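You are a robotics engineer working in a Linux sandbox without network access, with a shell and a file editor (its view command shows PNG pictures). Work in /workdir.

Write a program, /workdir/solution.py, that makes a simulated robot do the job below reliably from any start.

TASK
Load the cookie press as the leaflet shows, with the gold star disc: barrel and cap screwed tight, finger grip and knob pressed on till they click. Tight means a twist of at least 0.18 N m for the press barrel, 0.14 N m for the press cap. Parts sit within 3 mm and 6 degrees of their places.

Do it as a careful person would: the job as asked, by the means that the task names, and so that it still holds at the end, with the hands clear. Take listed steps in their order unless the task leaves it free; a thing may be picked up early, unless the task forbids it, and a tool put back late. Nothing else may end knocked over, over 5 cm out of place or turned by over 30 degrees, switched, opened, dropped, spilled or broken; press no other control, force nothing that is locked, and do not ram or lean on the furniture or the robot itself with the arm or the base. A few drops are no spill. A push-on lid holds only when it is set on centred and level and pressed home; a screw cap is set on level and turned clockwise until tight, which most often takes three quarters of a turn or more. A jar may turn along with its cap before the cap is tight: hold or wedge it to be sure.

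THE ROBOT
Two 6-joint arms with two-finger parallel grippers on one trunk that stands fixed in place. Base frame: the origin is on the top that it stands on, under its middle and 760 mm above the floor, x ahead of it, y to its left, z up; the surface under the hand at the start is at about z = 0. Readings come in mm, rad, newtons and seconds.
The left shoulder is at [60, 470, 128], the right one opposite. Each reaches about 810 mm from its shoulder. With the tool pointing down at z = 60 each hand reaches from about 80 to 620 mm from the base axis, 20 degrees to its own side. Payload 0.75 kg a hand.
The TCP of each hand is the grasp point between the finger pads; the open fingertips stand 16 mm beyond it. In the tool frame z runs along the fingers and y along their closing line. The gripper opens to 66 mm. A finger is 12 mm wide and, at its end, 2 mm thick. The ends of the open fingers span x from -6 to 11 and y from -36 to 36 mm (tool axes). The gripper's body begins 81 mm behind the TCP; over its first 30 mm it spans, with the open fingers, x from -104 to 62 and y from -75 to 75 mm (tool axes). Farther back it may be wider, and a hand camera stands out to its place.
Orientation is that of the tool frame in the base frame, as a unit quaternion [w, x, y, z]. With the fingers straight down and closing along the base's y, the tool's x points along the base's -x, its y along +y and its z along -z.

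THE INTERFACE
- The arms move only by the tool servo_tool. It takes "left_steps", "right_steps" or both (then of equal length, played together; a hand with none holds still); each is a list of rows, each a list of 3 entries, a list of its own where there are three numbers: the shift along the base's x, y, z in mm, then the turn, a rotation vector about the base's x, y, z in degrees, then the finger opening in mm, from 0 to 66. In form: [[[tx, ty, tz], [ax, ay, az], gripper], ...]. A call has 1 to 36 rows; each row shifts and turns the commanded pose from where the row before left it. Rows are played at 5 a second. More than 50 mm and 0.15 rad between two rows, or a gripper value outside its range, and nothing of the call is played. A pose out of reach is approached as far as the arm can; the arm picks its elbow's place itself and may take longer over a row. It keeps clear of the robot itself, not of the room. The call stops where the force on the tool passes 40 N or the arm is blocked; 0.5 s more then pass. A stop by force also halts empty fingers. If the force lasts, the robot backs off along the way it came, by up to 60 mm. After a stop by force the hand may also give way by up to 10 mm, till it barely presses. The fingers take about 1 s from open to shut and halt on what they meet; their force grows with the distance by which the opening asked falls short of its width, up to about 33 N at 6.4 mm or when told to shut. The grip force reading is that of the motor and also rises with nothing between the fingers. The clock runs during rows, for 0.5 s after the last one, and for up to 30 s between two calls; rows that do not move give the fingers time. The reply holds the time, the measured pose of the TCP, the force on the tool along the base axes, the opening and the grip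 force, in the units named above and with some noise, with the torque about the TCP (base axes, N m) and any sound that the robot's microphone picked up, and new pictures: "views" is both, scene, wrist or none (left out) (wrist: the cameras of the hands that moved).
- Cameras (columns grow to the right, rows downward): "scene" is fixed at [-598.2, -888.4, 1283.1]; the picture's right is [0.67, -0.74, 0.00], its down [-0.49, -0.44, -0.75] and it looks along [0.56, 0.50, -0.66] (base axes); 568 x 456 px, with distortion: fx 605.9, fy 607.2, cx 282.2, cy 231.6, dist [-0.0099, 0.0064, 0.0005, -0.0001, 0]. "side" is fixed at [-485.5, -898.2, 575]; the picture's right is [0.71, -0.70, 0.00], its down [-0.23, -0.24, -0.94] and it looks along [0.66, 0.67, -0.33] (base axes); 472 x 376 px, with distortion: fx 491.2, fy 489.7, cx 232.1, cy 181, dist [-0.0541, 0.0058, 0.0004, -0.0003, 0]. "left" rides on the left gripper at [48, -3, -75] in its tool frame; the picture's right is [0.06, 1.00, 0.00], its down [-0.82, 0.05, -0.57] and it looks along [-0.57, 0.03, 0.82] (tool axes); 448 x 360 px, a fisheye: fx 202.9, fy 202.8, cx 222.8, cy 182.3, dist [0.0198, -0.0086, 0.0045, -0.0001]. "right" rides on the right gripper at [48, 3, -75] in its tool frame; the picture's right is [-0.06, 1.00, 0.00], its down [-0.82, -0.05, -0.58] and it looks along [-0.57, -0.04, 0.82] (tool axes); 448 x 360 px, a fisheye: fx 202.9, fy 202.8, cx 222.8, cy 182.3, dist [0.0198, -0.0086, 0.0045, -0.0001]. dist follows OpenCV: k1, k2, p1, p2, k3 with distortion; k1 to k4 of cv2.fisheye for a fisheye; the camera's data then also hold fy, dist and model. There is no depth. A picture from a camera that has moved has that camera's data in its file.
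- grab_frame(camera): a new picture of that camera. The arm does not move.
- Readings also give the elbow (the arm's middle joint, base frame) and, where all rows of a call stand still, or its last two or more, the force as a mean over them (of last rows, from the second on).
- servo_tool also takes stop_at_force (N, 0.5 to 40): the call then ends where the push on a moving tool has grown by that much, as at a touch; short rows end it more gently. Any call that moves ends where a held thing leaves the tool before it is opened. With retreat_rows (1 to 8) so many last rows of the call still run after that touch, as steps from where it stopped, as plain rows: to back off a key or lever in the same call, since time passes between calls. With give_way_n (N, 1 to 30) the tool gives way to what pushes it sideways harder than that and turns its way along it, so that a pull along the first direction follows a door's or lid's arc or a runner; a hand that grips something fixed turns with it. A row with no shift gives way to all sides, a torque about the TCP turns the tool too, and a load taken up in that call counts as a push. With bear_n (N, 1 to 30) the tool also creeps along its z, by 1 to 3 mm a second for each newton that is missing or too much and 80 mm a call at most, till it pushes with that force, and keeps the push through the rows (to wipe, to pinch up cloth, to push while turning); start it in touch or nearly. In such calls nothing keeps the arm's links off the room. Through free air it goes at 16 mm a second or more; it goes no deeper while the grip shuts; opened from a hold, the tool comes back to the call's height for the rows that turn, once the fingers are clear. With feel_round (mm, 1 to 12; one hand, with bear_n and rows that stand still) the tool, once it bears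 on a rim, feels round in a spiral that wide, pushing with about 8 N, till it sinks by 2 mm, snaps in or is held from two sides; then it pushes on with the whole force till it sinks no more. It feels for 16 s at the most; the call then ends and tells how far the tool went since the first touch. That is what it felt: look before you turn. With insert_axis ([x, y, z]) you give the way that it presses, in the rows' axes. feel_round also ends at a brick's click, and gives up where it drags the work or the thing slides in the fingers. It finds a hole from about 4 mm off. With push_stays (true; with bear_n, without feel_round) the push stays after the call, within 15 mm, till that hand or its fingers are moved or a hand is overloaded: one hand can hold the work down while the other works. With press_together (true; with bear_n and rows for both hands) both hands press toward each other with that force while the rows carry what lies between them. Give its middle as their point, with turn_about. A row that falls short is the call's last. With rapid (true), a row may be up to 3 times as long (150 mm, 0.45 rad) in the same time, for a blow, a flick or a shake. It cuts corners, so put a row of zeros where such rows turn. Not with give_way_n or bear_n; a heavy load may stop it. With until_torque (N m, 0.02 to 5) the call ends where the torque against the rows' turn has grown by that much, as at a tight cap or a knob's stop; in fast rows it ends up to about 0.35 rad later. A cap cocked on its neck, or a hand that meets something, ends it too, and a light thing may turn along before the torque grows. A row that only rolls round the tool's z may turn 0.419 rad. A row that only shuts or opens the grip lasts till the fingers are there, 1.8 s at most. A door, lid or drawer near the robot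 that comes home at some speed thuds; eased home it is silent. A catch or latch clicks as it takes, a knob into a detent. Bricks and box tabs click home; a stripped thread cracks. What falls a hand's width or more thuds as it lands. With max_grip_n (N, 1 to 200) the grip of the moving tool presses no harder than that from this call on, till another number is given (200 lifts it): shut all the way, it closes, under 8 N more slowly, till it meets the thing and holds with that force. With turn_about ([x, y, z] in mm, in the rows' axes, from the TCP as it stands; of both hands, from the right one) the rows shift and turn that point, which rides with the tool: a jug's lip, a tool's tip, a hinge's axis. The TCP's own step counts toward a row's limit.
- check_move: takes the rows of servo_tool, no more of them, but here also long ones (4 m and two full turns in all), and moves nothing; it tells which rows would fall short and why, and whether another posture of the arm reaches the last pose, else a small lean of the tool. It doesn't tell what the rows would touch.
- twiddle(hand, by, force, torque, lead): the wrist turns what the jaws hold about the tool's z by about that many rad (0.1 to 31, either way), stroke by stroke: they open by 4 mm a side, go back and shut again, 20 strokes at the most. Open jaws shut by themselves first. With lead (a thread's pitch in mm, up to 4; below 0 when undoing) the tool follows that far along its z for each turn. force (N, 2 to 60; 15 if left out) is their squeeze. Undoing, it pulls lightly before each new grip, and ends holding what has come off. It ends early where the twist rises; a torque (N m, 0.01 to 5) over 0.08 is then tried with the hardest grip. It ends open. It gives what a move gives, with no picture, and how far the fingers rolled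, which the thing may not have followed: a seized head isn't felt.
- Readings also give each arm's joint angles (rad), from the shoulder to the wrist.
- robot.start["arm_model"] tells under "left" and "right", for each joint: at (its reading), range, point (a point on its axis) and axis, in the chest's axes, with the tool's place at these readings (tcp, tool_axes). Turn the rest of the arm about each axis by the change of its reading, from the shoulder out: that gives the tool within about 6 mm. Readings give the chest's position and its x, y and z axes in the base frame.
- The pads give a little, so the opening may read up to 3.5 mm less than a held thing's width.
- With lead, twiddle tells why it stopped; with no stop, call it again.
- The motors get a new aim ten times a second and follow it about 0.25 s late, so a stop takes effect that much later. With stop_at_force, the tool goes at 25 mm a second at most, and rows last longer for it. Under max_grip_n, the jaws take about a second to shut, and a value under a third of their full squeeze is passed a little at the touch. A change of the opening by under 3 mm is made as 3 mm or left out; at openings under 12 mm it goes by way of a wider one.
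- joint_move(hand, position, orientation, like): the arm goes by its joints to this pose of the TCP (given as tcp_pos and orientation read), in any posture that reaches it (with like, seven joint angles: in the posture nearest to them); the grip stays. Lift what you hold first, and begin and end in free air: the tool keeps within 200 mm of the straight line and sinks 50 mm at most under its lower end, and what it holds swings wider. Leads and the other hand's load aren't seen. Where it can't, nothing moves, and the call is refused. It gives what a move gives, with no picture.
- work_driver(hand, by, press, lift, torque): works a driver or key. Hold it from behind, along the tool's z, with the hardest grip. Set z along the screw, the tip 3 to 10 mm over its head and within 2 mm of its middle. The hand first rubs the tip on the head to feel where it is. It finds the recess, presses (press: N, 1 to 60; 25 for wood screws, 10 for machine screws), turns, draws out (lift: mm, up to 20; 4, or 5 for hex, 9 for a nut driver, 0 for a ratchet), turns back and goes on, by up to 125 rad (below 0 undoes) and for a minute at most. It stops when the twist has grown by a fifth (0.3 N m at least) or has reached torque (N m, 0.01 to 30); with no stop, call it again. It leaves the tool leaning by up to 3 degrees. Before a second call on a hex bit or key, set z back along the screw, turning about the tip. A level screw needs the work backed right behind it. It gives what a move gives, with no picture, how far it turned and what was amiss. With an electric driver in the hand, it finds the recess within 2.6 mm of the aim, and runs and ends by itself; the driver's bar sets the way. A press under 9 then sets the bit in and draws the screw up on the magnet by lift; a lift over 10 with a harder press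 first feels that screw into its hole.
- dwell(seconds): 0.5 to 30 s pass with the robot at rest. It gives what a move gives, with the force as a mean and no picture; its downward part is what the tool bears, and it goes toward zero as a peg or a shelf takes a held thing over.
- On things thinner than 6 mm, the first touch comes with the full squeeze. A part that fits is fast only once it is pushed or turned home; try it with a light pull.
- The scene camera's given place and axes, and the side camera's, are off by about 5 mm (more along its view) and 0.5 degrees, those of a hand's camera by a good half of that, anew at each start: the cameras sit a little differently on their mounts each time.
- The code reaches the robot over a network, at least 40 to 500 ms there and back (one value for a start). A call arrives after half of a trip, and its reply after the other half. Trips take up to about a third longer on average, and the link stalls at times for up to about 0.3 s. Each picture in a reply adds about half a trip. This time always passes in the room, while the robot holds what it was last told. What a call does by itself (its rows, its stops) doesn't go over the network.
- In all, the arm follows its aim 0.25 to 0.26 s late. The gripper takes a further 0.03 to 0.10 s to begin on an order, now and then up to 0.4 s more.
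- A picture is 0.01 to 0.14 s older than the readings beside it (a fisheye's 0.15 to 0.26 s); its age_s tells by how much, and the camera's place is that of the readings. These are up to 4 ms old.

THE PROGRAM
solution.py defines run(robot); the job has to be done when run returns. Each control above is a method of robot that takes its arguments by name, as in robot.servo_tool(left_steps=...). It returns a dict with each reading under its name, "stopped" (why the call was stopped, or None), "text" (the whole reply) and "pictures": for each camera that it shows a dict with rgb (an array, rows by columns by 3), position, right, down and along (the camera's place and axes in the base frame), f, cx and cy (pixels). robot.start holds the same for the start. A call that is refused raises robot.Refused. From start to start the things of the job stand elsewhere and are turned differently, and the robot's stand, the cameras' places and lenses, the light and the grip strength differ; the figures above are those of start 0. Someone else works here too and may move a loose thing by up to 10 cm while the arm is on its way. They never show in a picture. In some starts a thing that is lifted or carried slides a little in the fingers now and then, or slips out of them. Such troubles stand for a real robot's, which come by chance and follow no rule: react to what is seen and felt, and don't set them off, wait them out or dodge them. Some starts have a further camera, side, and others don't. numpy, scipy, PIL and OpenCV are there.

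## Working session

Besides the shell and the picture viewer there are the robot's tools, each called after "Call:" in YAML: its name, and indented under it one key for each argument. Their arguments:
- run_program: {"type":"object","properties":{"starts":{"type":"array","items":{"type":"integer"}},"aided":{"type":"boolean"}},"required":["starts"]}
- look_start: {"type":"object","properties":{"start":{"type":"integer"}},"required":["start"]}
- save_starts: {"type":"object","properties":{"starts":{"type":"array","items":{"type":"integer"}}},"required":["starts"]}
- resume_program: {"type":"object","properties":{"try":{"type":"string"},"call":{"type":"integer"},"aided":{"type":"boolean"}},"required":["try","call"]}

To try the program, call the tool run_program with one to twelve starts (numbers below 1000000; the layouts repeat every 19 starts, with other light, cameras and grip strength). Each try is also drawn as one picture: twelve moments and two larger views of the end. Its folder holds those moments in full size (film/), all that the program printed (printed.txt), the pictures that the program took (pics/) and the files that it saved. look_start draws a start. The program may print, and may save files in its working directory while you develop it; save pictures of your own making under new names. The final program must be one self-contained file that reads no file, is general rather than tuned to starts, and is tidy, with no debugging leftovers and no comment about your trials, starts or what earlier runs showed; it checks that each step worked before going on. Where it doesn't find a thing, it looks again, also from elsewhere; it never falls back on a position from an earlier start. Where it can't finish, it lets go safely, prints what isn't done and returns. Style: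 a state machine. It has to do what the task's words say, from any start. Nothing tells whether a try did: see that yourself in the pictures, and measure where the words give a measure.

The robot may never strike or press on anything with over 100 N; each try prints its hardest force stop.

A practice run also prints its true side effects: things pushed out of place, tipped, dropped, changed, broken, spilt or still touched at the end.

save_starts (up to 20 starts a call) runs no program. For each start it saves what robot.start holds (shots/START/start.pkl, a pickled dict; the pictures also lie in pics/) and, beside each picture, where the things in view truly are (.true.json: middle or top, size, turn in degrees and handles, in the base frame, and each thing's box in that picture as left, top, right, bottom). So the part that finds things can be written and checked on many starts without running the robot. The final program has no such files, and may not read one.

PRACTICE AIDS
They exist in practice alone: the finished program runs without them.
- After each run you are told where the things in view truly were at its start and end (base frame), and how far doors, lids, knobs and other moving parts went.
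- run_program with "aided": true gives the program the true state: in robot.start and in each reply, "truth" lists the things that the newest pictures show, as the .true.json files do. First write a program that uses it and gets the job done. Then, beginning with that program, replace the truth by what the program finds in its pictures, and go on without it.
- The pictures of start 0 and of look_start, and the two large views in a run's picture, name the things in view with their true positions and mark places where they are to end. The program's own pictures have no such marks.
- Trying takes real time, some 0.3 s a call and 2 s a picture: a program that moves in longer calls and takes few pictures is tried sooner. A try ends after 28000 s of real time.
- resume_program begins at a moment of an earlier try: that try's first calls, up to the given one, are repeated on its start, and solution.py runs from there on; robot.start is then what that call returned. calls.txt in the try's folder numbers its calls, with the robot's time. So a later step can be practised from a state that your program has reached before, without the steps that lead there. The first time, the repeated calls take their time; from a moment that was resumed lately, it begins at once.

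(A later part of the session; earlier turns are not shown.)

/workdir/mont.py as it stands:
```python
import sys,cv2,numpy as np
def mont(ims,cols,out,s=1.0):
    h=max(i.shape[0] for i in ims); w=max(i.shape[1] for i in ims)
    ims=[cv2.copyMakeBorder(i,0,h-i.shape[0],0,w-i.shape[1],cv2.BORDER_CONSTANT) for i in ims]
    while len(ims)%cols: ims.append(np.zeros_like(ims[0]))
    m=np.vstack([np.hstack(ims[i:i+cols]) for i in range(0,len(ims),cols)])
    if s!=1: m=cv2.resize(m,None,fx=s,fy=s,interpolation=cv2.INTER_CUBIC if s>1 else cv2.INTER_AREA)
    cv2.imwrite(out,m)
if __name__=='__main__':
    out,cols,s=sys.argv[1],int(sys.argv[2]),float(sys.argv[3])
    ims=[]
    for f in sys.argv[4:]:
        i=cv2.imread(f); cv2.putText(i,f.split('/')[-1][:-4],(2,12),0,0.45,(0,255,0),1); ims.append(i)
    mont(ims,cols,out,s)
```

```bash
cd /workdir; cat src/e_world.py src/f_search.py
```

```text
# ---------------------------------------------------------------- things and where they are

# Colours as ranges of lightness, redness and yellowness over the board's own.
COPPER = ((-1.2, 0.19, -0.45), (0.6, 0.5, -0.14))
GOLD = ((-0.9, -0.08, 0.23), (0.8, 0.2, 0.5))
SILVER = ((-0.5, -0.3, -0.16), (0.9, -0.06, -0.04))
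STEEL = ((-1.5, -0.3, -0.1), (-0.1, -0.1, 0.02))
PALE = ((-0.5, -0.1, 0.08), (0.7, 0.05, 0.19))
WHITE = ((0.0, -0.22, -0.02), (0.7, -0.11, 0.06))
BLACK = ((-2.0, -0.15, -0.16), (-1.05, 0.02, 0.02))
SLATE = ((-1.5, -0.22, -0.1), (-0.6, -0.08, 0.02))

# Ways for a part to rest: its tilts in degrees, points on it that show its colour, and points round it that don't.
Rest = namedtuple("Rest", "tilts inside outside")


def standing(inside, outside, tilts=(0,)):
    return Rest(tilts, rings(*inside), rings(*outside))


def lying(tilts, radius, bottom, top):
    inside = [(0, y * radius, z) for y in (-0.5, 0, 0.5) for z in np.linspace(bottom + 3, top - 3, 6)]
    beside = [(0, y * (radius + 9), z) for y in (-1, 1) for z in np.linspace(bottom, top, 4)]
    beyond = [(0, y * radius, z) for y in (-0.6, 0.6) for z in (bottom - 10, top + 10)]
    return Rest(tilts, np.array(inside), np.array(beside + beyond))


def bars(apart, height):
    return np.array([(x, y, height) for x in (-40, -30, -20, 20, 30, 40) for y in (-apart, apart)], float)


def spread(sideways, upward=0.0, lean=0.0, twist=0.0):
    return np.array([sideways, sideways, upward, lean * DEG, lean * DEG, twist * DEG])


class Thing:
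    """A rigid thing whose pose is estimated relative to its carrier: the room, a hand or another thing."""

    def __init__(self, belief, name, shape, contrast, colour=None, *rests):
        self.belief, self.name, self.shape, self.colour, self.rests = belief, name, shape, colour, rests
        self.contrast = np.array(contrast)
        self.block = belief.add(np.zeros(6))
        self.carrier = self.base = self.lost_at = None

    def put(self, where, sigma, carrier=None):
        """Start the estimate afresh."""
        self.carrier = carrier
        self.belief.fade(self.block, 0.0, np.zeros(6))
        self.base = self.base_for(where)
        self.loosen(sigma)

    def base_for(self, where):
        relative = where if self.carrier is None else inverse(self.carrier.pose) @ where
        return relative @ inverse(offset(self.belief.mean[self.block]))

    def loosen(self, sigma):
        """Allow for shifts along and turns about the base's axes; a held thing turns about the pinch."""
        pivot = apply(self.carrier.pose, PINCH) if isinstance(self.carrier, Arm) else self.place
        motions = np.linalg.solve(twists(self.place, self.pose[:3, :3]), twists(pivot)) * sigma
        self.belief.cov[self.block, self.block] += motions @ motions.T

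    def lose(self):
        self.lost_at = self.place
        self.carrier = self.base = None

    @property
    def root(self):
        return self.carrier.root if isinstance(self.carrier, Thing) else self

    @property
    def known(self):
        return self.root.base is not None

    @property
    def relative(self):
        return self.base @ offset(self.belief.mean[self.block])

    @property
    def pose(self):
        return self.relative if self.carrier is None else self.carrier.pose @ self.relative

    @property
    def place(self):
        return self.pose[:3, 3]

    @property
    def top(self):
        return apply(self.pose, self.shape.corners)[:, 2].max()

    def at(self, height):
        return apply(self.pose, UP * height)

    def sensitivity(self):
        result = np.zeros((6, len(self.belief.mean))) if self.carrier is None else self.carrier.sensitivity()
        where = self.pose
        result[:, self.block] = twists(where[:3, 3], where[:3, :3] @ turn(-self.belief.mean[self.block][3:]))
        return result


class Match:
    """The edges that a picture shows near one outline, as a measurement of its pose from the camera."""
    EDGE_NOISE = 0.7

    def __init__(self, picture, outline, sensitivity, cov, contrast, widest, reach, depth_doubt=0.0):
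        points, eye = outline[:, :3], picture.camera[:3, 3]
        pixels, normals = picture.trace(outline)
        middle = points.mean(0)
        self.sensitivity = np.linalg.solve(twists(middle), sensitivity)
        scale = picture.focal[0] / np.linalg.norm(points - eye, axis=1)

        def planes(moved):
            at = pixels + normals * moved[:, None]
            plane = unit(np.cross(picture.rays(at + normals[:, ::-1] * [-1, 1]), picture.rays(at))) * scale[:, None]
            return np.c_[plane, np.cross(points - middle, plane)], np.sum(plane * (points - eye), 1)

        rows = planes(np.zeros(len(points)))[0]
        doubt = 3 * np.percentile(np.sqrt(np.sum(rows @ (self.sensitivity @ cov @ self.sensitivity.T) * rows, 1)), 80)
        slide, self.reach = min(widest, doubt), float(np.clip(doubt, 1.5, reach))
        moved, strength = picture.find_edges(pixels, normals, slide if slide > self.reach else 0, self.reach, contrast)
        self.rows, self.misfit = planes(moved)
        self.strength, self.clarity = np.tanh(strength / 0.2), outline[:, 9]
        size = np.linalg.norm(points - middle, axis=1).mean()
        sight, pixel = unit(middle - eye), 1 / np.median(scale)
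        self.floor = np.diag([(0.05 + 0.2 * pixel) ** 2] * 3 + [(0.25 * pixel / size) ** 2] * 3)
        depth_doubt += 0.2 * pixel / size * np.linalg.norm(middle - eye)
        self.floor[:3, :3] += np.outer(sight, sight) * depth_doubt ** 2

    def residual(self, step):
        return self.misfit + self.rows @ (self.sensitivity @ step)

    def evidence(self, step, scale):
        """Information matrix and gradient over the belief, with stray edges weighted down."""
        weights = self.strength * np.sqrt(self.clarity) / (1 + (self.residual(step) / scale) ** 2)
        weights /= self.EDGE_NOISE ** 2
        information = self.rows.T @ (self.rows * weights[:, None])
        damping = self.sensitivity.T @ np.linalg.inv(np.eye(6) + information @ self.floor)
        return damping @ information @ self.sensitivity, damping @ (self.rows.T @ (weights * self.misfit))

    def agreement(self, step):
        return np.average((self.strength > 0.3) & (abs(self.residual(step)) < 0.9), weights=self.clarity)


class World:
    """The board and the parts, and the looks that keep track of them."""
    FEWEST_POINTS = 10
    AGREED = 0.45
    HELD_DEPTH_DOUBT = 2.0                             # a held part is always seen alike, so errors don't average out
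    PASSES = ((18, 4), (4, 3), (0, 2), (0, 1.5))       # how far an outline may slide, and each point snap, in pixels

    def __init__(self, arms, belief):
        self.arms, self.belief = arms, belief
        self.board = Thing(belief, "board", BOARD, (1, 1, 1))
        self.parts = [
            Thing(belief, "foot", FOOT, (0.6, 2, 1.5), COPPER, standing([(27, 20)], [(42, 8), (9, 8)])),
            Thing(belief, "star disc", DISC, (0.5, 1, 2), GOLD, standing([(19, 2)], [(31, 0)])),
            Thing(belief, "other disc", DISC, (0.5, 2, 1), SILVER, standing([(19, 2)], [(31, 0)])),
            Thing(belief, "barrel", BARREL, (1, 2, 1.5), STEEL, standing([(18, 115)], [(31, 115), (31, 0)]),
                  lying((90,), 25, 0, 115)),
            Thing(belief, "dough", DOUGH, (1, 1.5, 2.5), PALE, standing([(13, 78), (10, 15)], [(29, 76), (29, 2)]),
                  lying((90,), 21, 0, 78)),
            Thing(belief, "plunger", PLUNGER, (1, 2, 1), WHITE, standing([(16, 8)], [(30, 4)]),
                  lying((100,), 22, 0, 8)),
            Thing(belief, "cap", CAP, (0.6, 2, 1.5), COPPER, standing([(23, 15), (13, 16)], [(38, 8)], (0, 143, 180)),
                  lying((90,), 29, 0, 15)),
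            Thing(belief, "finger grip", GRIP, (1, 1, 0.5), BLACK, Rest((0, 180), bars(4, 9), bars(19, 8))),
            Thing(belief, "knob", KNOB, (1, 1, 0.5), SLATE, standing([(11, 23)], [(24, 23)], (0, 180)),
                  lying((68, 90), 17, 10, 31)),
        ]
        (self.foot, self.star, self.clover, self.barrel, self.dough, self.plunger, self.cap, self.grip,
         self.knob) = self.parts
        self.disc_stands = []

    @property
    def known_parts(self):
        return [part for part in self.parts if part.known]

    @property
    def press(self):
        """The foot and all that has been put on it."""
        return [part for part in self.parts if part.root is self.foot]

    @property
    def press_top(self):
        return max(part.top for part in self.press)

    def hidden(self, outline, picture, owner):
        """Which points of an outline a part or the other arm hides from the camera."""
        points, eye = outline[:, :3], picture.camera[:3, 3]
        result = np.zeros(len(points), bool)
        for part in self.known_parts:
            to_part, shape = inverse(part.pose), part.shape
            starts = apply(to_part, points + 0.3 * outline[:, 6:9] * (part is owner))
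            rays = unit(apply(to_part, eye) - starts)
            middle, size = UP * shape.height / 2, np.hypot(shape.radius, shape.height / 2)
            nearest = np.sum((middle - starts) * rays, 1)
            close = np.linalg.norm(starts + rays * nearest[:, None] - middle, axis=1) < size
            steps = np.maximum(nearest[close, None] + np.arange(-size, size, 1.0), 1.0)
            result[close] |= shape.contains(starts[close, None] + rays[close, None] * steps[..., None]).any(1)
        for other in self.arms:
            if other is not picture.arm:
                spheres = other.spheres(other.angles, other.width)
                rays, length = unit(points - eye), np.linalg.norm(points - eye, axis=1)
                depth = np.clip(rays @ (spheres[:, :3] - eye).T, 0, length[:, None] - 3)
                gap = np.linalg.norm(eye + rays[:, None] * depth[..., None] - spheres[:, :3], axis=2)
                result |= (gap < spheres[:, 3] + 1).any(1)
        return result

    def outline(self, thing, picture):
        """The stretches of a thing's outline that the picture should show, in the base frame."""
        where, arm = thing.pose, picture.arm
        eye = apply(inverse(where), picture.camera[:3, 3])
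        step = 10.0 if thing is self.board else np.clip(np.linalg.norm(eye - UP * thing.shape.height / 2) / 60, 1.5, 4)
        rows = placed(where, thing.shape.outline(eye, step))
        rows = rows[~self.hidden(rows, picture, thing)]
        if thing is arm.held is self.dough:
            squash = np.diag([1, min(1, (arm.width + 0.5) / (2 * DOUGH.radius)), 1, 1])
            rows = placed(arm.pose @ squash @ inverse(arm.pose), rows)
        return rows[picture.shows(picture.project(rows[:, :3]))]

    def outline_if(self, part, where, picture):
        base, part.base = part.base, part.base_for(where)
        outline = self.outline(part, picture)
        part.base = base
        return outline

    def support(self, part, where, pictures):
        """How much of the part's outline the pictures show if it is there."""
        shown, expected = 0.0, 0.0
        for picture in pictures:
            outline = self.outline_if(part, where, picture)
            if len(outline) >= self.FEWEST_POINTS:
                strength = picture.find_edges(*picture.trace(outline), 2, 1.2, part.contrast)[1]
                shown += np.tanh(strength / 0.15) @ outline[:, 9] ** 2
                expected += np.sum(outline[:, 9] ** 2)
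        return shown / max(expected, 2 * self.FEWEST_POINTS)

    def track_slide(self, picture):
        """Follow a held part that has slid down between the fingers."""
        arm, part = picture.arm, picture.arm.held
        spare = part.top - apply(arm.pose, FINGERTIP)[:, 2].min()
        places = [shifted(part.pose, -UP * slide) for slide in np.arange(0, max(spare, 0) + 3, 1.5)]
        support = [self.support(part, where, [picture]) for where in places]
        if max(support) > support[0] + 0.12:
            part.put(places[np.argmax(support)], spread(1.5, 1.5, 3, 3), arm)

    def matches(self, picture, things, widest, reach):
        picture.locate()
        arm, own, cov = picture.arm, picture.arm.camera_sensitivity(), self.belief.cov
        result = {}
        for thing in things:
            outline = self.outline(thing, picture)
            if len(outline) >= self.FEWEST_POINTS:
                result[thing] = Match(picture, outline, thing.sensitivity() - own, cov, thing.contrast, widest, reach,
                                      self.HELD_DEPTH_DOUBT * (thing is arm.held))
        for side in (-1, 1) if arm.held is None and arm.width > 25 else ():
            outline = placed(arm.pose, finger_outline(side, arm.width))
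            result[side] = Match(picture, outline, arm.sensitivity() - own, cov, [0.6, 0, 0], widest, reach)
        return result

    def fit(self, picture, things, passes, start=None):
        """Iterated Kalman update. Returns the new covariance and how well each outline agrees."""
        belief = self.belief
        prior = belief.mean.copy()
        belief.mean = prior if start is None else start
        for widest, reach in passes:
            matches = self.matches(picture, things, widest, reach)
            step, gain = np.zeros(len(prior)), np.eye(len(prior))
            for scale in (4.0, 2.0, 1.0, 0.5, 0.35, 0.35):
                terms = [match.evidence(step, scale * match.reach) for match in matches.values()]
                if terms:
                    information, gradient = map(sum, zip(*terms))
                    gain = np.linalg.inv(np.eye(len(prior)) + belief.cov @ information)
                    step = gain @ (prior - belief.mean - belief.cov @ gradient)
            belief.mean = belief.mean + step
        cov = gain @ belief.cov
        return (cov + cov.T) / 2, {thing: match.agreement(step) for thing, match in matches.items()}

    def absorb(self, picture):
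        """Learn from a picture, leaving out what isn't where it should be. Returns the agreement of each thing."""
        if picture.arm.held is not None:
            self.track_slide(picture)
        things, prior = [self.board] + self.known_parts, self.belief.mean.copy()
        cov, agreement = self.fit(picture, things, self.PASSES)
        doubtful = [part for part in self.parts if agreement.get(part, 1.0) < self.AGREED]
        if doubtful:
            self.belief.mean = prior
            cov, again = self.fit(picture, [thing for thing in things if thing not in doubtful], self.PASSES)
            agreement.update(again)
        self.belief.cov = cov
        for part in doubtful:
            if part.carrier is None or part is picture.arm.held:
                sigma = spread(6, twist=8) if part.carrier is None else spread(3, 4, 5)
                agreement[part] = self.refit(picture, part, sigma, agreement[part])
        picture.locate()
        return agreement

    def refit(self, picture, part, sigma, agreement):
        """Try whether a part fits clearly better a little way off. Returns its agreement."""
        belief = self.belief
        before = belief.mean.copy(), belief.cov.copy()
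        part.loosen(sigma)
        belief.cov, again = self.fit(picture, [part], self.PASSES)
        if again.get(part, 0.0) > max(0.5, agreement + 0.15):
            return again[part]
        belief.mean, belief.cov = before
        return agreement


# ---------------------------------------------------------------- finding things

def search_board(picture):
    """Rough pose of the board, its x to the left: the rectangle whose inside is richer in colour than its outside."""
    cell, half = 5.0, 60
    xs, ys = np.arange(-100, 600, cell), np.arange(-550, 600, cell)
    pixels = picture.project(np.stack(np.broadcast_arrays(xs[:, None], ys, BOARD_TOP), -1))
    richness = picture.sample(pixels, picture.colour) @ np.float32([0.15, 2.5, 1.0])
    seen = picture.shows(pixels).astype(np.float32)
    around = cv2.GaussianBlur(richness * seen, (0, 0), 8) / (cv2.GaussianBlur(seen, (0, 0), 8) + 1e-3)
    contrast = np.tanh((richness - around) / 0.06) * seen
    grid = np.stack(np.meshgrid(*[np.arange(-half, half + 1) * cell] * 2, indexing="ij"), -1)
    best = (-np.inf, None)
    for yaw in np.arange(0, 180, 3) * DEG:
        depth = (BOARD_HALF - abs(grid @ turn(UP * yaw)[:2, :2])).min(-1)
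        kernel = (depth / 14 * np.exp(-0.5 * (depth / 14) ** 2)).astype(np.float32)
        score = cv2.filter2D(contrast, -1, kernel, borderType=cv2.BORDER_CONSTANT)
        row, column = np.unravel_index(score.argmax(), score.shape)
        if score.max() > best[0]:
            best = (score.max(), pose([xs[row], ys[column], 0], turn(UP * yaw)))
    return best[1]


def best_draw(outlines, sensitivity, cov, count):
    """The draw of the unknowns whose motion lays the outlines, one for each picture, best on the edges."""
    best, random = np.zeros(len(cov)), np.random.default_rng(0)
    for scale, blur in ((1.1, 3.0), (0.35, 2.5), (0.12, 1.5)):
        draws = best + scale * random.multivariate_normal(0 * best, cov, count, method="eigh", check_valid="ignore")
        motions, scores = (draws @ sensitivity.T)[:, None], np.zeros(count)
        for picture, outline in outlines.items():
            if len(outline):
                points, normals = outline[:, :3], picture.trace(outline)[1]
                smooth = cv2.GaussianBlur(picture.colour * np.float32([0.5, 2, 1.5]), (0, 0), blur)
                pixels = picture.project(points + motions[..., :3] + np.cross(motions[..., 3:], points))
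                slope = sum(picture.sample(pixels, cv2.Sobel(smooth, -1, 1 - i, i)) * normals[:, i, None] for i in (0, 1))
                scores += np.sum(np.tanh(np.linalg.norm(slope, axis=-1) * blur / 0.8) * picture.shows(pixels), 1)
        best = draws[scores.argmax()]
    return best


def anchor(world, picture):
    """Tie an arm's first picture to the board, if the board's edges confirm it."""
    belief, board, arm = world.belief, world.board, picture.arm
    before = belief.mean.copy(), belief.cov.copy(), board.base
    belief.cov, _ = world.fit(picture, [], ((26, 5), (6, 4), (0, 3), (0, 1.5)))
    picture.locate()
    things = [board] + world.known_parts
    if board.known:
        outline = np.vstack([world.outline(thing, picture)[::3] for thing in things])
        start = belief.mean + best_draw({picture: outline}, board.sensitivity() - arm.camera_sensitivity(),
                                        belief.cov, 5000)
        passes = ((8, 4), (0, 3), (0, 2), (0, 1.5))
    else:
        board.put(search_board(picture), spread(40, twist=8))
        start, passes = None, [(0, reach) for reach in (12, 9, 6, 4, 3, 2, 1.5)]
    belief.cov, agreement = world.fit(picture, things, passes, start)
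    arm.anchored = agreement.get(board, 0) > 0.55
    if not arm.anchored:
        belief.mean, belief.cov, board.base = before
    picture.locate()


Offer = namedtuple("Offer", "score part where")


class Search:
    """Looks for parts on and around the board, in several pictures at once."""
    SOFTNESS = np.array([0.15, 0.025, 0.025])
    DISC_STAND = 8.0

    def __init__(self, world, pictures):
        self.world, self.pictures = world, pictures
        flat = np.stack(np.meshgrid(*[np.arange(-half, half, 4.0) for half in BOARD_HALF + 130]), -1).reshape(-1, 2)
        self.beyond = (abs(flat) - BOARD_HALF).max(1)
        self.ground = apply(world.board.pose, np.c_[flat, BOARD_TOP * (self.beyond < 0)])
        self.colours = []
        for picture in pictures:
            pixels = picture.project(self.ground[self.beyond < 0])
            board = np.median(picture.sample(pixels[picture.shows(pixels)], picture.colour), 0)
            self.colours.append(picture.colour - board)

    def likeness(self, part):
        """For each picture, how much each pixel is of the part's colour."""
        beyond = [(colours - np.clip(colours, *part.colour)) / self.SOFTNESS for colours in self.colours]
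        return [np.exp(-0.5 * np.square(image).sum(-1)).astype(np.float32) for image in beyond]

    def mean(self, images, places, probes):
        """The mean of the images over the probes round each place, as far as they are in view."""
        total, count = 0.0, 0.0
        for picture, image in zip(self.pictures, images):
            pixels = picture.project(places[:, None] + probes)
            shown = picture.shows(pixels)
            total, count = total + (picture.sample(pixels, image) * shown).sum(1), count + shown.sum(1)
        return total / np.maximum(count, 1.3 * len(probes))

    def patches(self, part, rest, tilt_angle, likeness):
        """The poses, for one way to rest, at which the part's colour shows best."""
        axes, heart = turn([0, tilt_angle, 0]), rest.inside.mean(0)
        height = ((heart - part.shape.corners) @ axes[2]).max() + self.DISC_STAND * (part.shape is DISC)
        places = self.ground[self.beyond < (0 if part.lost_at is None else np.inf)] + UP * height
        nearby = [cv2.dilate(image, np.ones((31, 31))) for image in likeness]
        places = places[self.mean(nearby, places, np.zeros((1, 3))) > 0.4]
        if not len(places):
            return
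        symmetric = part.shape is not GRIP and abs(axes[2, 2]) > 0.99
        turns = [turn(UP * yaw * DEG) @ axes for yaw in range(0, 1 if symmetric else 360, 10)]
        scores = np.array([self.mean(likeness, places, (rest.inside - heart) @ axes.T) *
                           (1 - self.mean(likeness, places, (rest.outside - heart) @ axes.T)) for axes in turns])
        for _ in range(5 if symmetric else 12):
            way, spot = np.unravel_index(scores.argmax(), scores.shape)
            if scores[way, spot] < 0.15:
                return
            yield scores[way, spot], pose(places[spot], turns[way]) @ pose(-heart)
            alike = abs(wrapped(np.arange(len(turns)) - way, 36)) < 5
            scores[np.ix_(alike, np.linalg.norm(places - places[spot], axis=1) < 25)] = 0

    def offers(self, part):
        """Poses that the part may have, scored by colour and outline. Only a lost part may have fallen over."""
        likeness = self.likeness(part)
        for rest in part.rests:
            for degrees in rest.tilts:
                if degrees and part.lost_at is None:
                    continue
                for colour, where in self.patches(part, rest, degrees * DEG, likeness):
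                    outlines = {picture: self.world.outline_if(part, where, picture)[::2] for picture in self.pictures}
                    heart = apply(where, rest.inside.mean(0))
                    move = best_draw(outlines, twists(heart), np.diag(spread(5, twist=10) ** 2), 400)
                    where = shifted(turned_about(heart, move[3:]) @ where, move[:3])
                    support = self.world.support(part, where, self.pictures)
                    yield Offer(np.sqrt(colour) * support * (0.93 if degrees else 1), part, where)

    def find(self, wanted):
        """Give each wanted part the best pose that no other part explains."""
        for score, part, where in sorted((o for part in wanted for o in self.offers(part)), key=lambda o: -o.score):
            middle = apply(where, UP * part.shape.height / 2)
            taken = [other.at(other.shape.height / 2) for other in self.world.known_parts]
            if score < 0.42 or part.known or any(np.linalg.norm((middle - other)[:2]) < 28 for other in taken):
                continue
            if part.shape in (BARREL, DOUGH) and tilt(where) > 1 and (part.lost_at - middle) @ where[:3, 2] > 0:
                where = turned_about(middle, UP * np.pi) @ where       # it fell away from where its lower end was
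            astray = part.shape is DISC and part.lost_at is not None    # it may be off its stand, or lean on it
            part.put(where, spread(5, 5, 10) if astray else spread(4, 0.1, 0.05, 5))
            if part.shape is DISC and not astray:
                self.world.disc_stands.append(part.place)


def take_stock(world, pictures):
    """Search for the loose parts that the pictures don't confirm. Returns which those were."""
    for part in world.known_parts:
        if part.carrier is None and world.support(part, part.pose, pictures) < World.AGREED:
            part.lose()
    unconfirmed = [part for part in world.parts if part.base is None]
    if unconfirmed:
        Search(world, pictures).find(unconfirmed)
    return unconfirmed
```

```bash
cd /workdir; cat dev/hook.py dev/e11.py dev/lib.py dev/dbg.sh; ls dev
```

```text
# ---- development only
import pickle as _pickle, os as _os, time as _time, traceback as _tb
np.set_printoptions(suppress=True, linewidth=200, precision=2)
class Logged:
    def __init__(s, robot, first=0):
        s._r = robot; s.start = robot.start; s.Refused = robot.Refused; s.log = [('start', {}, robot.start)]; s.first = first
    def __getattr__(s, name):
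        def call(**k):
            r = getattr(s._r, name)(**k); s.log.append((name, k, r))
            for t in r.get('truth', []):
                if t['name'] in NAMES:
                    k = NAMES[t['name']]; o = TRUE.get(k); TRUE[k] = t; th = getattr(JOB.world, k) if JOB else None
                    if o and th and th.carrier is None and np.linalg.norm(np.subtract(o['centre'], t['centre'])) > 12: note(s.n, 'MOVED', k, o['centre'], t['centre'], 'tilt', t['tilt'], 'hand', fmt(JOB.left.pose[:3, 3], 0))
            return r
        return call
    def save(s):
        _pickle.dump(LOOKS, open('looks.pkl', 'wb'))
        _pickle.dump(s.log[:1] + [(n, k, {a: b for a, b in r.items() if a != 'pictures'}) for n, k, r in s.log[1:]], open('log.pkl', 'wb'))
    @property
    def n(s): return len(s.log) - 1 + s.first
class _P(_pickle.Pickler):
    def persistent_id(s, o):
        if isinstance(o, type) and globals().get(o.__name__) is o: return ('g', o.__name__)
        if isinstance(o, Logged): return ('robot',)
        if isinstance(o, State): return ('state', o.name)
        if isinstance(o, (Lathe, Prism)): return ('g', [k for k, v in globals().items() if v is o][0])
class _U(_pickle.Unpickler):
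    def persistent_load(s, p): return s.robot if p[0] == 'robot' else State[p[1]] if p[0] == 'state' else globals()[p[1]]
OUT = None; NOW = ['']
def note(*a): print(*a, file=OUT, flush=True)
NAMES={'baking board':'board','cookie press foot':'foot','star disc':'star','clover disc':'clover','press barrel':'barrel','dough log':'dough','press plunger':'plunger','press cap':'cap','finger grip':'grip','plunger knob':'knob'}
TRUE = {}
def put_truth(w, T, sig=3):
    b=T['board']; B=pose([b['centre'][0],b['centre'][1],0],turn(UP*b['yaw']*DEG)); M=w.board.pose
    if abs(wrapped(difference(M,B)[5]))>2: B=B@pose(axes=turn(UP*np.pi))
    for k,t in T.items():
        if k!='board': th=getattr(w,k); th.put(M@inverse(B)@pose([t['centre'][0],t['centre'][1],th.rest],turn(UP*t['yaw']*DEG)),spread(sig,.1,.05,2*(k=='grip')))
def fmt(v, n=1): return '[' + ' '.join('%.*f' % (n, x) for x in v) + ']'
JOB = None
def _key(t): return [k for k in NAMES.values() if getattr(JOB.world, k) is t][0]
def _show(t, ag={}):
    s = '%s %s t%.1f a%.2f' % (_key(t), fmt(t.place), tilt(t.pose)/DEG, ag.get(t, -1)); T = TRUE.get(_key(t))
    return s + (' (true %s y%d t%d)' % (fmt(np.r_[T['centre'][:2], T['foot_top_z'][0]], 0), T['yaw'], T['tilt']) if T else '')
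def state_note(arm, tag, *a):
    r = JOB.link.reading
    extra = {k: v for k, v in r.items() if not k.startswith(('left', 'right', 'chest', 'stops so')) and k not in ('text', 'time', 'truth', 'pictures', 'stopped')}
    lines = [l for l in r['text'].split('\n') if not l.startswith(('left', 'right', 'chest', 'time', 'stop'))]
    note(JOB.link.robot.n, arm.side[0], tag, *a, 'F', fmt(arm.reading('ft_force')), 'Tz %.2f w %.1f' % (arm.twist, arm.width), r['stopped'] or '', extra or '', lines or '')
def after(cls, name, f):
    old = getattr(cls, name)
    def new(s, *a, **k):
        r = old(s, *a, **k); f(s, r, *a, **k); return r
    setattr(cls, name, new)
def overlay(w,p,s=2):
    arm=p.arm; rgb=(255*(p.rgb[...,::-1]/255.)**.8)
    im=cv2.resize(rgb.astype('u1'),None,fx=s,fy=s,interpolation=cv2.INTER_CUBIC)
    pts=[w.outline(t,p)[:,:3] for t in [w.board]+w.parts if t.known]+[apply(arm.pose,finger_outline(sd,arm.width)[:,:3]) for sd in(-1,1)]
    for u in p.project(np.vstack(pts)): cv2.circle(im,tuple(np.round(((u+.5)*s-.5)*16).astype(int)),14,(0,255,0),-1,cv2.LINE_AA,4)
    return im
LOOKS = []
def _absorbed(w, ag, picture, *a, **k):
    arm = picture.arm; J = JOB; key = _key
    LOOKS.append(dict(call=J.link.robot.n,side=arm.side,camera=arm.camera,tool=arm.pose,cit=inverse(arm.pose)@arm.camera,width=arm.width,poses={key(t):t.pose for t in [w.board]+w.parts if t.known},
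        held=arm.held and key(arm.held),step=key(J.step.part) if J.steps else None,ag={key(t):v for t,v in ag.items() if t not in(1,-1)},true=dict(TRUE),state=NOW[0],
        fresh=[NAMES.get(t['name']) for t in J.link.robot.log[-1][2].get('truth',[])],data=picture.data))
    _os.makedirs('ov', exist_ok=True); cv2.imwrite('ov/%d.jpg' % JOB.link.robot.n, overlay(w, picture))
    things = [JOB.step.part] + ([JOB.step.gates[-1].thing] if JOB.step.part.carrier is not None else []) if JOB.steps else []
    note(JOB.link.robot.n, 'look', *[_show(t, ag) for t in things if t.known], *['LOW %s %.2f' % (_key(t), v) for t, v in ag.items() if v < .35 and t not in (-1, 1)],
         'rel ' + fmt(np.r_[arm.held.relative[:3, 3], arm.held.relative[:2, 2] / DEG]) if arm.held else '')
def instrument(cls):
    after(World, 'absorb', _absorbed)
    after(Picture, '__init__', lambda s, r, data, arm: s.__dict__.update(rgb=data['rgb'], data=data))
    after(Arm, 'creep', lambda s, r, goal, point: state_note(s, '  creep', 'z %.1f' % apply(s.pose, point)[2], fmt(s.miss(goal, point))))
    after(Arm, 'glide', lambda s, r, goal, *a: state_note(s, '  glide', fmt(s.pose[:3, 3], 0), fmt(s.miss(goal, PINCH)), 'yaw %.0f lean %.0f' % (heading(-goal[:3, 0])/DEG, 180-tilt(goal)/DEG)))
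    after(Arm, 'grip', lambda s, r, *a: state_note(s, '  grip', *a, 'force %.1f' % s.reading('gripper_force')))
    after(Arm, 'lean_on', lambda s, r, goals, point, force: state_note(s, '  lean %.0f' % force, 'q6 %.2f z %.1f' % (s.angles[5], apply(s.pose, point)[2]), fmt(s.miss(goals[-1], point)), 'tilt %.1f' % (tilt(inverse(s.pose) @ goals[-1])/DEG)))
    for st in State:
        if hasattr(cls, st.name.lower()):
            def wrap(f, st=st):
                def g(s):
                    n = s.link.robot.n; NOW[0] = '%s %d' % (st.name, n)
                    note('==', st.name, s.step.part.name if s.steps else '', 't %.0f call %d cpu %.0f' % (s.link.reading['time'], n, _time.process_time()))
                    _os.makedirs('ck', exist_ok=True)
                    with open('ck/%d_%s.pkl' % (n, st.name), 'wb') as o: _P(o).dump((s, st, TRUE))
                    return f(s)
                return g
            setattr(cls, st.name.lower(), wrap(getattr(cls, st.name.lower())))
def print(*a, **k):
    import builtins
    if 'file' not in k and JOB is not None: builtins.print(JOB.link.robot.n, 'SAYS', *a, file=OUT, flush=True); a = (JOB.link.robot.n,) + a
    builtins.print(*a, **k)
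def dev_run(cls, robot, resume=None):
    global JOB, OUT
    OUT = open('dbg.txt', 'w')
    if not getattr(cls, '_inst', 0): instrument(cls); cls._inst = 1
    robot = Logged(robot, int(resume.split('/')[1].split('_')[0]) if resume else 0)
    try:
        if resume:
            u = _U(open('/workdir/runs/%s/ck/%s.pkl' % tuple(resume.split('/')), 'rb')); u.robot = robot
            JOB, state, T = u.load(); TRUE.update(T); JOB.steps = leaflet(JOB.world)[7-len(JOB.steps):]
            JOB.run(state)
        else:
            JOB = cls(robot); JOB.run()
    except Exception:
        note(_tb.format_exc()); print(_tb.format_exc()[-400:])
    finally:
        robot.save()
def run(robot):
    dev_run(Job, robot, RESUME)
import glob, pickle, sys
sys.path.insert(0, '/workdir')
exec(''.join(open(f).read() for f in sorted(glob.glob('/workdir/src/*.py'))))
np.set_printoptions(suppress=True, linewidth=220, precision=2)
def getlog(run): return pickle.load(open(f'/workdir/runs/{run}/log.pkl', 'rb'))
class Stub:
    def __init__(s, start): s.start = start
def plot(panels, out, w=1600, h=170):
    ims=[]
    for ys in panels:
        im=np.full((h,w,3),255,'u1'); lo=min(np.min(y) for y in ys); hi=max(np.max(y) for y in ys)+1e-9
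        for y,c in zip(ys,[(200,0,0),(0,0,220),(0,150,0),(0,0,0)]):
            P=np.c_[np.linspace(50,w-5,len(y)),h-6-(np.array(y)-lo)/(hi-lo)*(h-12)].astype('i4'); cv2.polylines(im,[P],False,c,1,cv2.LINE_AA)
            for p in P: cv2.circle(im,tuple(p),2,c,-1)
        cv2.putText(im,'%.3g'%hi,(0,12),0,.45,(0,0,0)); cv2.putText(im,'%.3g'%lo,(0,h-4),0,.45,(0,0,0)); im[-1]=128; ims.append(im)
    cv2.imwrite(out,np.vstack(ims))
NAMES={'baking board':'board','cookie press foot':'foot','star disc':'star','clover disc':'clover','press barrel':'barrel','dough log':'dough','press plunger':'plunger','press cap':'cap','finger grip':'grip','plunger knob':'knob'}
def truthof(log):
    T={}
    for n,k,r in log:
        for t in r.get('truth',[]):
            if t['name'] in NAMES: T.setdefault(NAMES[t['name']],t)
    return T
def setup(log):
    link=Link(Stub(log[0][2])); b=Belief(); link.arms=[Arm(link,s,b) for s in('left','right')]; return link,World(link,b)
def pictures(log,link):
    for n,k,r in log[1:]:
        if 'left_tcp_pos' in r:
            link.reading=r
            for a in link.arms: a.update()
        if n=='grab_frame':
            d=r['pictures'][k['camera']]; p=Picture(d); p.rgb=d['rgb']; yield p,link.arms[k['camera']=='right']
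def overlay(w,p,arm,s=2):
    p.mask_fingers(arm.camera_in_tool,arm.width); rgb=(255*(p.rgb[...,::-1]/255.)**.8); rgb[~p.clear]=rgb[~p.clear]*.7+[60,0,0]
    im=cv2.resize(rgb.astype('u1'),None,fx=s,fy=s,interpolation=cv2.INTER_CUBIC); C=inverse(arm.camera)
    pts=[w.outline(t,p,arm)[:,:3] for t in [w.board]+w.parts if t.known]+[apply(arm.pose,finger_outline(sd,arm.width)[:,:3]) for sd in(-1,1)]
    for u in p.project(apply(C,np.vstack(pts))): cv2.circle(im,tuple(np.round(((u+.5)*s-.5)*16).astype(int)),12,(0,255,0),-1,cv2.LINE_AA,4)
    return im
from mont import mont
def put_truth(w,T,sig=3):
    b=T['board']; B=pose([b['centre'][0],b['centre'][1],0],turn(UP*b['yaw']*DEG)); M=w.board.pose
    if abs(wrapped(difference(M,B)[5]))>2: B=B@pose(axes=turn(UP*np.pi))
    for k,t in T.items():
        if k!='board': th=getattr(w,k); th.put(M@inverse(B)@pose([t['centre'][0],t['centre'][1],th.rest],turn(UP*t['yaw']*DEG)),spread(sig,.1,.05,2*(k=='grip')))
def joint_log(log, side='left'):
    link,w=setup(log); a=link.arms[side=='right']; cmd=a.chain(a.angles)[0]; aim=a.angles.copy(); out=[]
    for i,(n,k,r) in enumerate(log):
        if n!='servo_tool': continue
        link.reading=r; a.update()
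        if side+'_steps' not in k: continue
        for sh,tu,g in k[side+'_steps']:
            cmd=pose(cmd[:3,3]+sh,turn(np.array(tu)*DEG)@cmd[:3,:3]); aim=a.solve(cmd,aim,a.chain)
        J=a.jacobian(a.angles); J[:3]/=1000
        tau=J.T@np.r_[r[side+'_ft_force'],r[side+'_wrist_torque']]
        out.append((i,aim.copy(),a.angles.copy(),tau,len(k[side+'_steps'])))
    return out
exec(open('/workdir/dev/hook.py').read())
Dev = Job
def load_ck(run, name):
    u=_U(open(f'/workdir/runs/{run}/ck/{name}.pkl','rb')); u.robot=None; return u.load()
def first_call(run):
    s=open(f'/workdir/runs/{run}/solution.py').read().rsplit('RESUME = ',1)[1].strip()
    return 0 if s=='None' else int(s.split('/')[1].split('_')[0])
def rgb_of(log,i): return list(log[i][2]['pictures'].values())[0]['rgb']
def looks(pat):
    for f in sorted(glob.glob(f'/workdir/runs/{pat}/looks.pkl')):
        for L in pickle.load(open(f,'rb')): L['run']=f.split('/')[-2]; yield L
SH=dict(foot=FOOT,star=DISC,clover=DISC,barrel=BARREL,dough=DOUGH,plunger=PLUNGER,cap=CAP,grip=GRIP,knob=KNOB)
class FakeArm:
    held=None
    def __init__(s,L): s.camera=L['camera']; s.pose=L['tool']; s.width=L['width']
def pic_of(L):
    p=Picture(L['data'],FakeArm(L)); p.rgb=L['data']['rgb']; return p
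def world_of(L,keys=None):
    w=World([],Belief())
    for k,P in L['poses'].items():
        if keys is None or k in keys: getattr(w,k).base=P
    return w
KEY={'foot':'foot','star disc':'star','other disc':'clover','barrel':'barrel','dough':'dough','plunger':'plunger','cap':'cap','finger grip':'grip','knob':'knob'}
#!/bin/bash
# dbg.sh run from to [all]
awk -v a=$2 -v b=$3 '{n=$1+0; if ($1=="==") n=$(NF-2)+0; if (n>0) m=n} m>=a && m<=b' /workdir/runs/$1*/dbg.txt | (if [ -z "$4" ]; then grep -v creep; else cat; fi) | sed 's/  */ /g; s/\.0 / /g; s/ a-1.00//; s/ l / /' | cut -c1-200
base0.py
bias.py
bundle.py
crop.py
dbg.sh
e1.py
e10.py
e11.py
e2.py
e3.py
e4.py
e5.py
e6.py
e7.py
e8.py
e9.py
hook.py
kin.py
lib.py
p1.py
p10.py
p11.py
p2.py
p3.py
p4.py
p5.py
p6.py
p7.py
p8.py
p9.py
pics.py
poses0.pkl
poses1.pkl
raw.py
refilter.py
replay.py
slides.py
src_v1
sub.py
t1.py
t10.py
t11.py
t12.py
t13.py
t14.py
t15.py
t16.py
t17.py
t18.py
t19.py
t2.py
t20.py
t21.py
t22.py
t23.py
t24.py
t25.py
t26.py
t27.py
t28.py
t29.py
t3.py
t30.py
t31.py
t32.py
t33.py
t4.py
t5.py
t6.py
t7.py
t8.py
t9.py
trace.py
vis0.py
```

```bash
cd /workdir; for s in 40 44 46 45; do echo "--- $s"; grep -E "SAYS|MOVED" runs/021_start$s/dbg.txt | head -8; ls runs/021_start$s/ck | sort -n | tr '\n' ' ' | cut -c1-1500; echo; done
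```

```text
--- 40
325 MOVED cap [179.0, -66.0, 26.0] [177.0, -147.0, 26.0] tilt 0 hand [229 -44 147]
326 SAYS Setback: the cap isn't where it was.
487 SAYS Setback: the left hand finds no free way.
495 SAYS Setback: the left hand finds no free way.
503 SAYS Setback: the left hand finds no free way.
511 SAYS Setback: the left hand finds no free way.
519 SAYS Setback: the left hand finds no free way.
527 SAYS Setback: the left hand finds no free way.
0_BEGIN.pkl 5_SURVEY.pkl 16_PICK.pkl 16_PLAN.pkl 31_CARRY.pkl 38_FIT.pkl 47_DROP.pkl 50_CHECK.pkl 51_PICK.pkl 51_PLAN.pkl 81_CARRY.pkl 88_FIT.pkl 111_SCREW.pkl 191_CHECK.pkl 193_PICK.pkl 193_PLAN.pkl 209_CARRY.pkl 218_FIT.pkl 250_DROP.pkl 253_CHECK.pkl 254_PICK.pkl 254_PLAN.pkl 279_CARRY.pkl 288_FIT.pkl 319_DROP.pkl 322_CHECK.pkl 323_PICK.pkl 323_PLAN.pkl 326_RECOVER.pkl 328_SURVEY.pkl 337_PICK.pkl 337_PLAN.pkl 351_CARRY.pkl 364_FIT.pkl 402_SCREW.pkl 485_CHECK.pkl 487_PICK.pkl 487_PLAN.pkl 487_RECOVER.pkl 489_SURVEY.pkl 495_PICK.pkl 495_PLAN.pkl 495_RECOVER.pkl 497_SURVEY.pkl 503_PICK.pkl 503_PLAN.pkl 503_RECOVER.pkl 505_SURVEY.pkl 511_PICK.pkl 511_PLAN.pkl 511_RECOVER.pkl 513_SURVEY.pkl 519_PICK.pkl 519_PLAN.pkl 519_RECOVER.pkl 521_SURVEY.pkl 527_PICK.pkl 527_PLAN.pkl 527_RECOVER.pkl 529_SURVEY.pkl 535_PICK.pkl 535_PLAN.pkl 535_RECOVER.pkl 537_SURVEY.pkl 543_PICK.pkl 543_PLAN.pkl 543_RECOVER.pkl 545_FINISH.pkl 

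--- 44
444 SAYS Setback: the left hand finds no free way.
452 SAYS Setback: the left hand finds no free way.
460 SAYS Setback: the left hand finds no free way.
468 SAYS Setback: the left hand finds no free way.
476 SAYS Setback: the left hand finds no free way.
484 SAYS Setback: the left hand finds no free way.
492 SAYS Setback: the left hand finds no free way.
500 SAYS Setback: the left hand finds no free way.
0_BEGIN.pkl 5_SURVEY.pkl 16_PICK.pkl 16_PLAN.pkl 31_CARRY.pkl 38_FIT.pkl 50_DROP.pkl 53_CHECK.pkl 54_PICK.pkl 54_PLAN.pkl 79_CARRY.pkl 86_FIT.pkl 103_SCREW.pkl 188_CHECK.pkl 191_PICK.pkl 191_PLAN.pkl 207_CARRY.pkl 216_FIT.pkl 249_DROP.pkl 252_CHECK.pkl 253_PICK.pkl 253_PLAN.pkl 272_CARRY.pkl 281_FIT.pkl 302_DROP.pkl 305_CHECK.pkl 306_PICK.pkl 306_PLAN.pkl 326_CARRY.pkl 335_FIT.pkl 371_SCREW.pkl 442_CHECK.pkl 444_PICK.pkl 444_PLAN.pkl 444_RECOVER.pkl 446_SURVEY.pkl 452_PICK.pkl 452_PLAN.pkl 452_RECOVER.pkl 454_SURVEY.pkl 460_PICK.pkl 460_PLAN.pkl 460_RECOVER.pkl 462_SURVEY.pkl 468_PICK.pkl 468_PLAN.pkl 468_RECOVER.pkl 470_SURVEY.pkl 476_PICK.pkl 476_PLAN.pkl 476_RECOVER.pkl 478_SURVEY.pkl 484_PICK.pkl 484_PLAN.pkl 484_RECOVER.pkl 486_SURVEY.pkl 492_PICK.pkl 492_PLAN.pkl 492_RECOVER.pkl 494_SURVEY.pkl 500_PICK.pkl 500_PLAN.pkl 500_RECOVER.pkl 502_FINISH.pkl 

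--- 46
434 SAYS Setback: the left hand finds no free way.
442 SAYS Setback: the left hand finds no free way.
450 SAYS Setback: the left hand finds no free way.
458 SAYS Setback: the left hand finds no free way.
466 SAYS Setback: the left hand finds no free way.
474 SAYS Setback: the left hand finds no free way.
482 SAYS Setback: the left hand finds no free way.
490 SAYS Setback: the left hand finds no free way.
0_BEGIN.pkl 5_SURVEY.pkl 16_PICK.pkl 16_PLAN.pkl 28_CARRY.pkl 35_FIT.pkl 48_DROP.pkl 51_CHECK.pkl 52_PICK.pkl 52_PLAN.pkl 73_CARRY.pkl 80_FIT.pkl 94_SCREW.pkl 181_CHECK.pkl 184_PICK.pkl 184_PLAN.pkl 200_CARRY.pkl 209_FIT.pkl 240_DROP.pkl 243_CHECK.pkl 244_PICK.pkl 244_PLAN.pkl 261_CARRY.pkl 270_FIT.pkl 301_DROP.pkl 304_CHECK.pkl 305_PICK.pkl 305_PLAN.pkl 318_CARRY.pkl 325_FIT.pkl 361_SCREW.pkl 432_CHECK.pkl 434_PICK.pkl 434_PLAN.pkl 434_RECOVER.pkl 436_SURVEY.pkl 442_PICK.pkl 442_PLAN.pkl 442_RECOVER.pkl 444_SURVEY.pkl 450_PICK.pkl 450_PLAN.pkl 450_RECOVER.pkl 452_SURVEY.pkl 458_PICK.pkl 458_PLAN.pkl 458_RECOVER.pkl 460_SURVEY.pkl 466_PICK.pkl 466_PLAN.pkl 466_RECOVER.pkl 468_SURVEY.pkl 474_PICK.pkl 474_PLAN.pkl 474_RECOVER.pkl 476_SURVEY.pkl 482_PICK.pkl 482_PLAN.pkl 482_RECOVER.pkl 484_SURVEY.pkl 490_PICK.pkl 490_PLAN.pkl 490_RECOVER.pkl 492_FINISH.pkl 

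--- 45
197 MOVED dough [281.0, 203.0, 51.0] [318.0, 128.0, 51.0] tilt 0 hand [199 12 181]
198 SAYS Setback: the dough isn't where it was.
348 SAYS Setback: the left hand finds no free way.
394 SAYS Setback: the left hand finds no free way.
421 SAYS Setback: the left hand finds no free way.
0_BEGIN.pkl 5_SURVEY.pkl 16_PICK.pkl 16_PLAN.pkl 27_CARRY.pkl 34_FIT.pkl 46_DROP.pkl 49_CHECK.pkl 50_PICK.pkl 50_PLAN.pkl 78_CARRY.pkl 85_FIT.pkl 98_SCREW.pkl 193_CHECK.pkl 196_PICK.pkl 196_PLAN.pkl 198_RECOVER.pkl 200_SURVEY.pkl 208_PICK.pkl 208_PLAN.pkl 225_CARRY.pkl 234_FIT.pkl 264_DROP.pkl 267_CHECK.pkl 268_PICK.pkl 268_PLAN.pkl 287_CARRY.pkl 296_FIT.pkl 326_DROP.pkl 329_CHECK.pkl 330_PICK.pkl 330_PLAN.pkl 346_CARRY.pkl 348_RECOVER.pkl 350_STAND.pkl 367_RECOVER.pkl 369_SURVEY.pkl 376_PICK.pkl 376_PLAN.pkl 392_CARRY.pkl 394_RECOVER.pkl 396_STAND.pkl 412_RECOVER.pkl 414_SURVEY.pkl 421_PICK.pkl 421_PLAN.pkl 421_RECOVER.pkl 423_SURVEY.pkl 429_PICK.pkl 429_PLAN.pkl 443_CARRY.pkl 452_FIT.pkl 508_SCREW.pkl 574_CHECK.pkl 576_PICK.pkl 576_PLAN.pkl 591_CARRY.pkl 598_FIT.pkl 635_PRESS.pkl 658_CHECK.pkl 659_PICK.pkl 659_PLAN.pkl 673_CARRY.pkl 684_FIT.pkl 712_PRESS.pkl 744_CHECK.pkl 745_FINISH.pkl 745_PLAN.pkl 
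```

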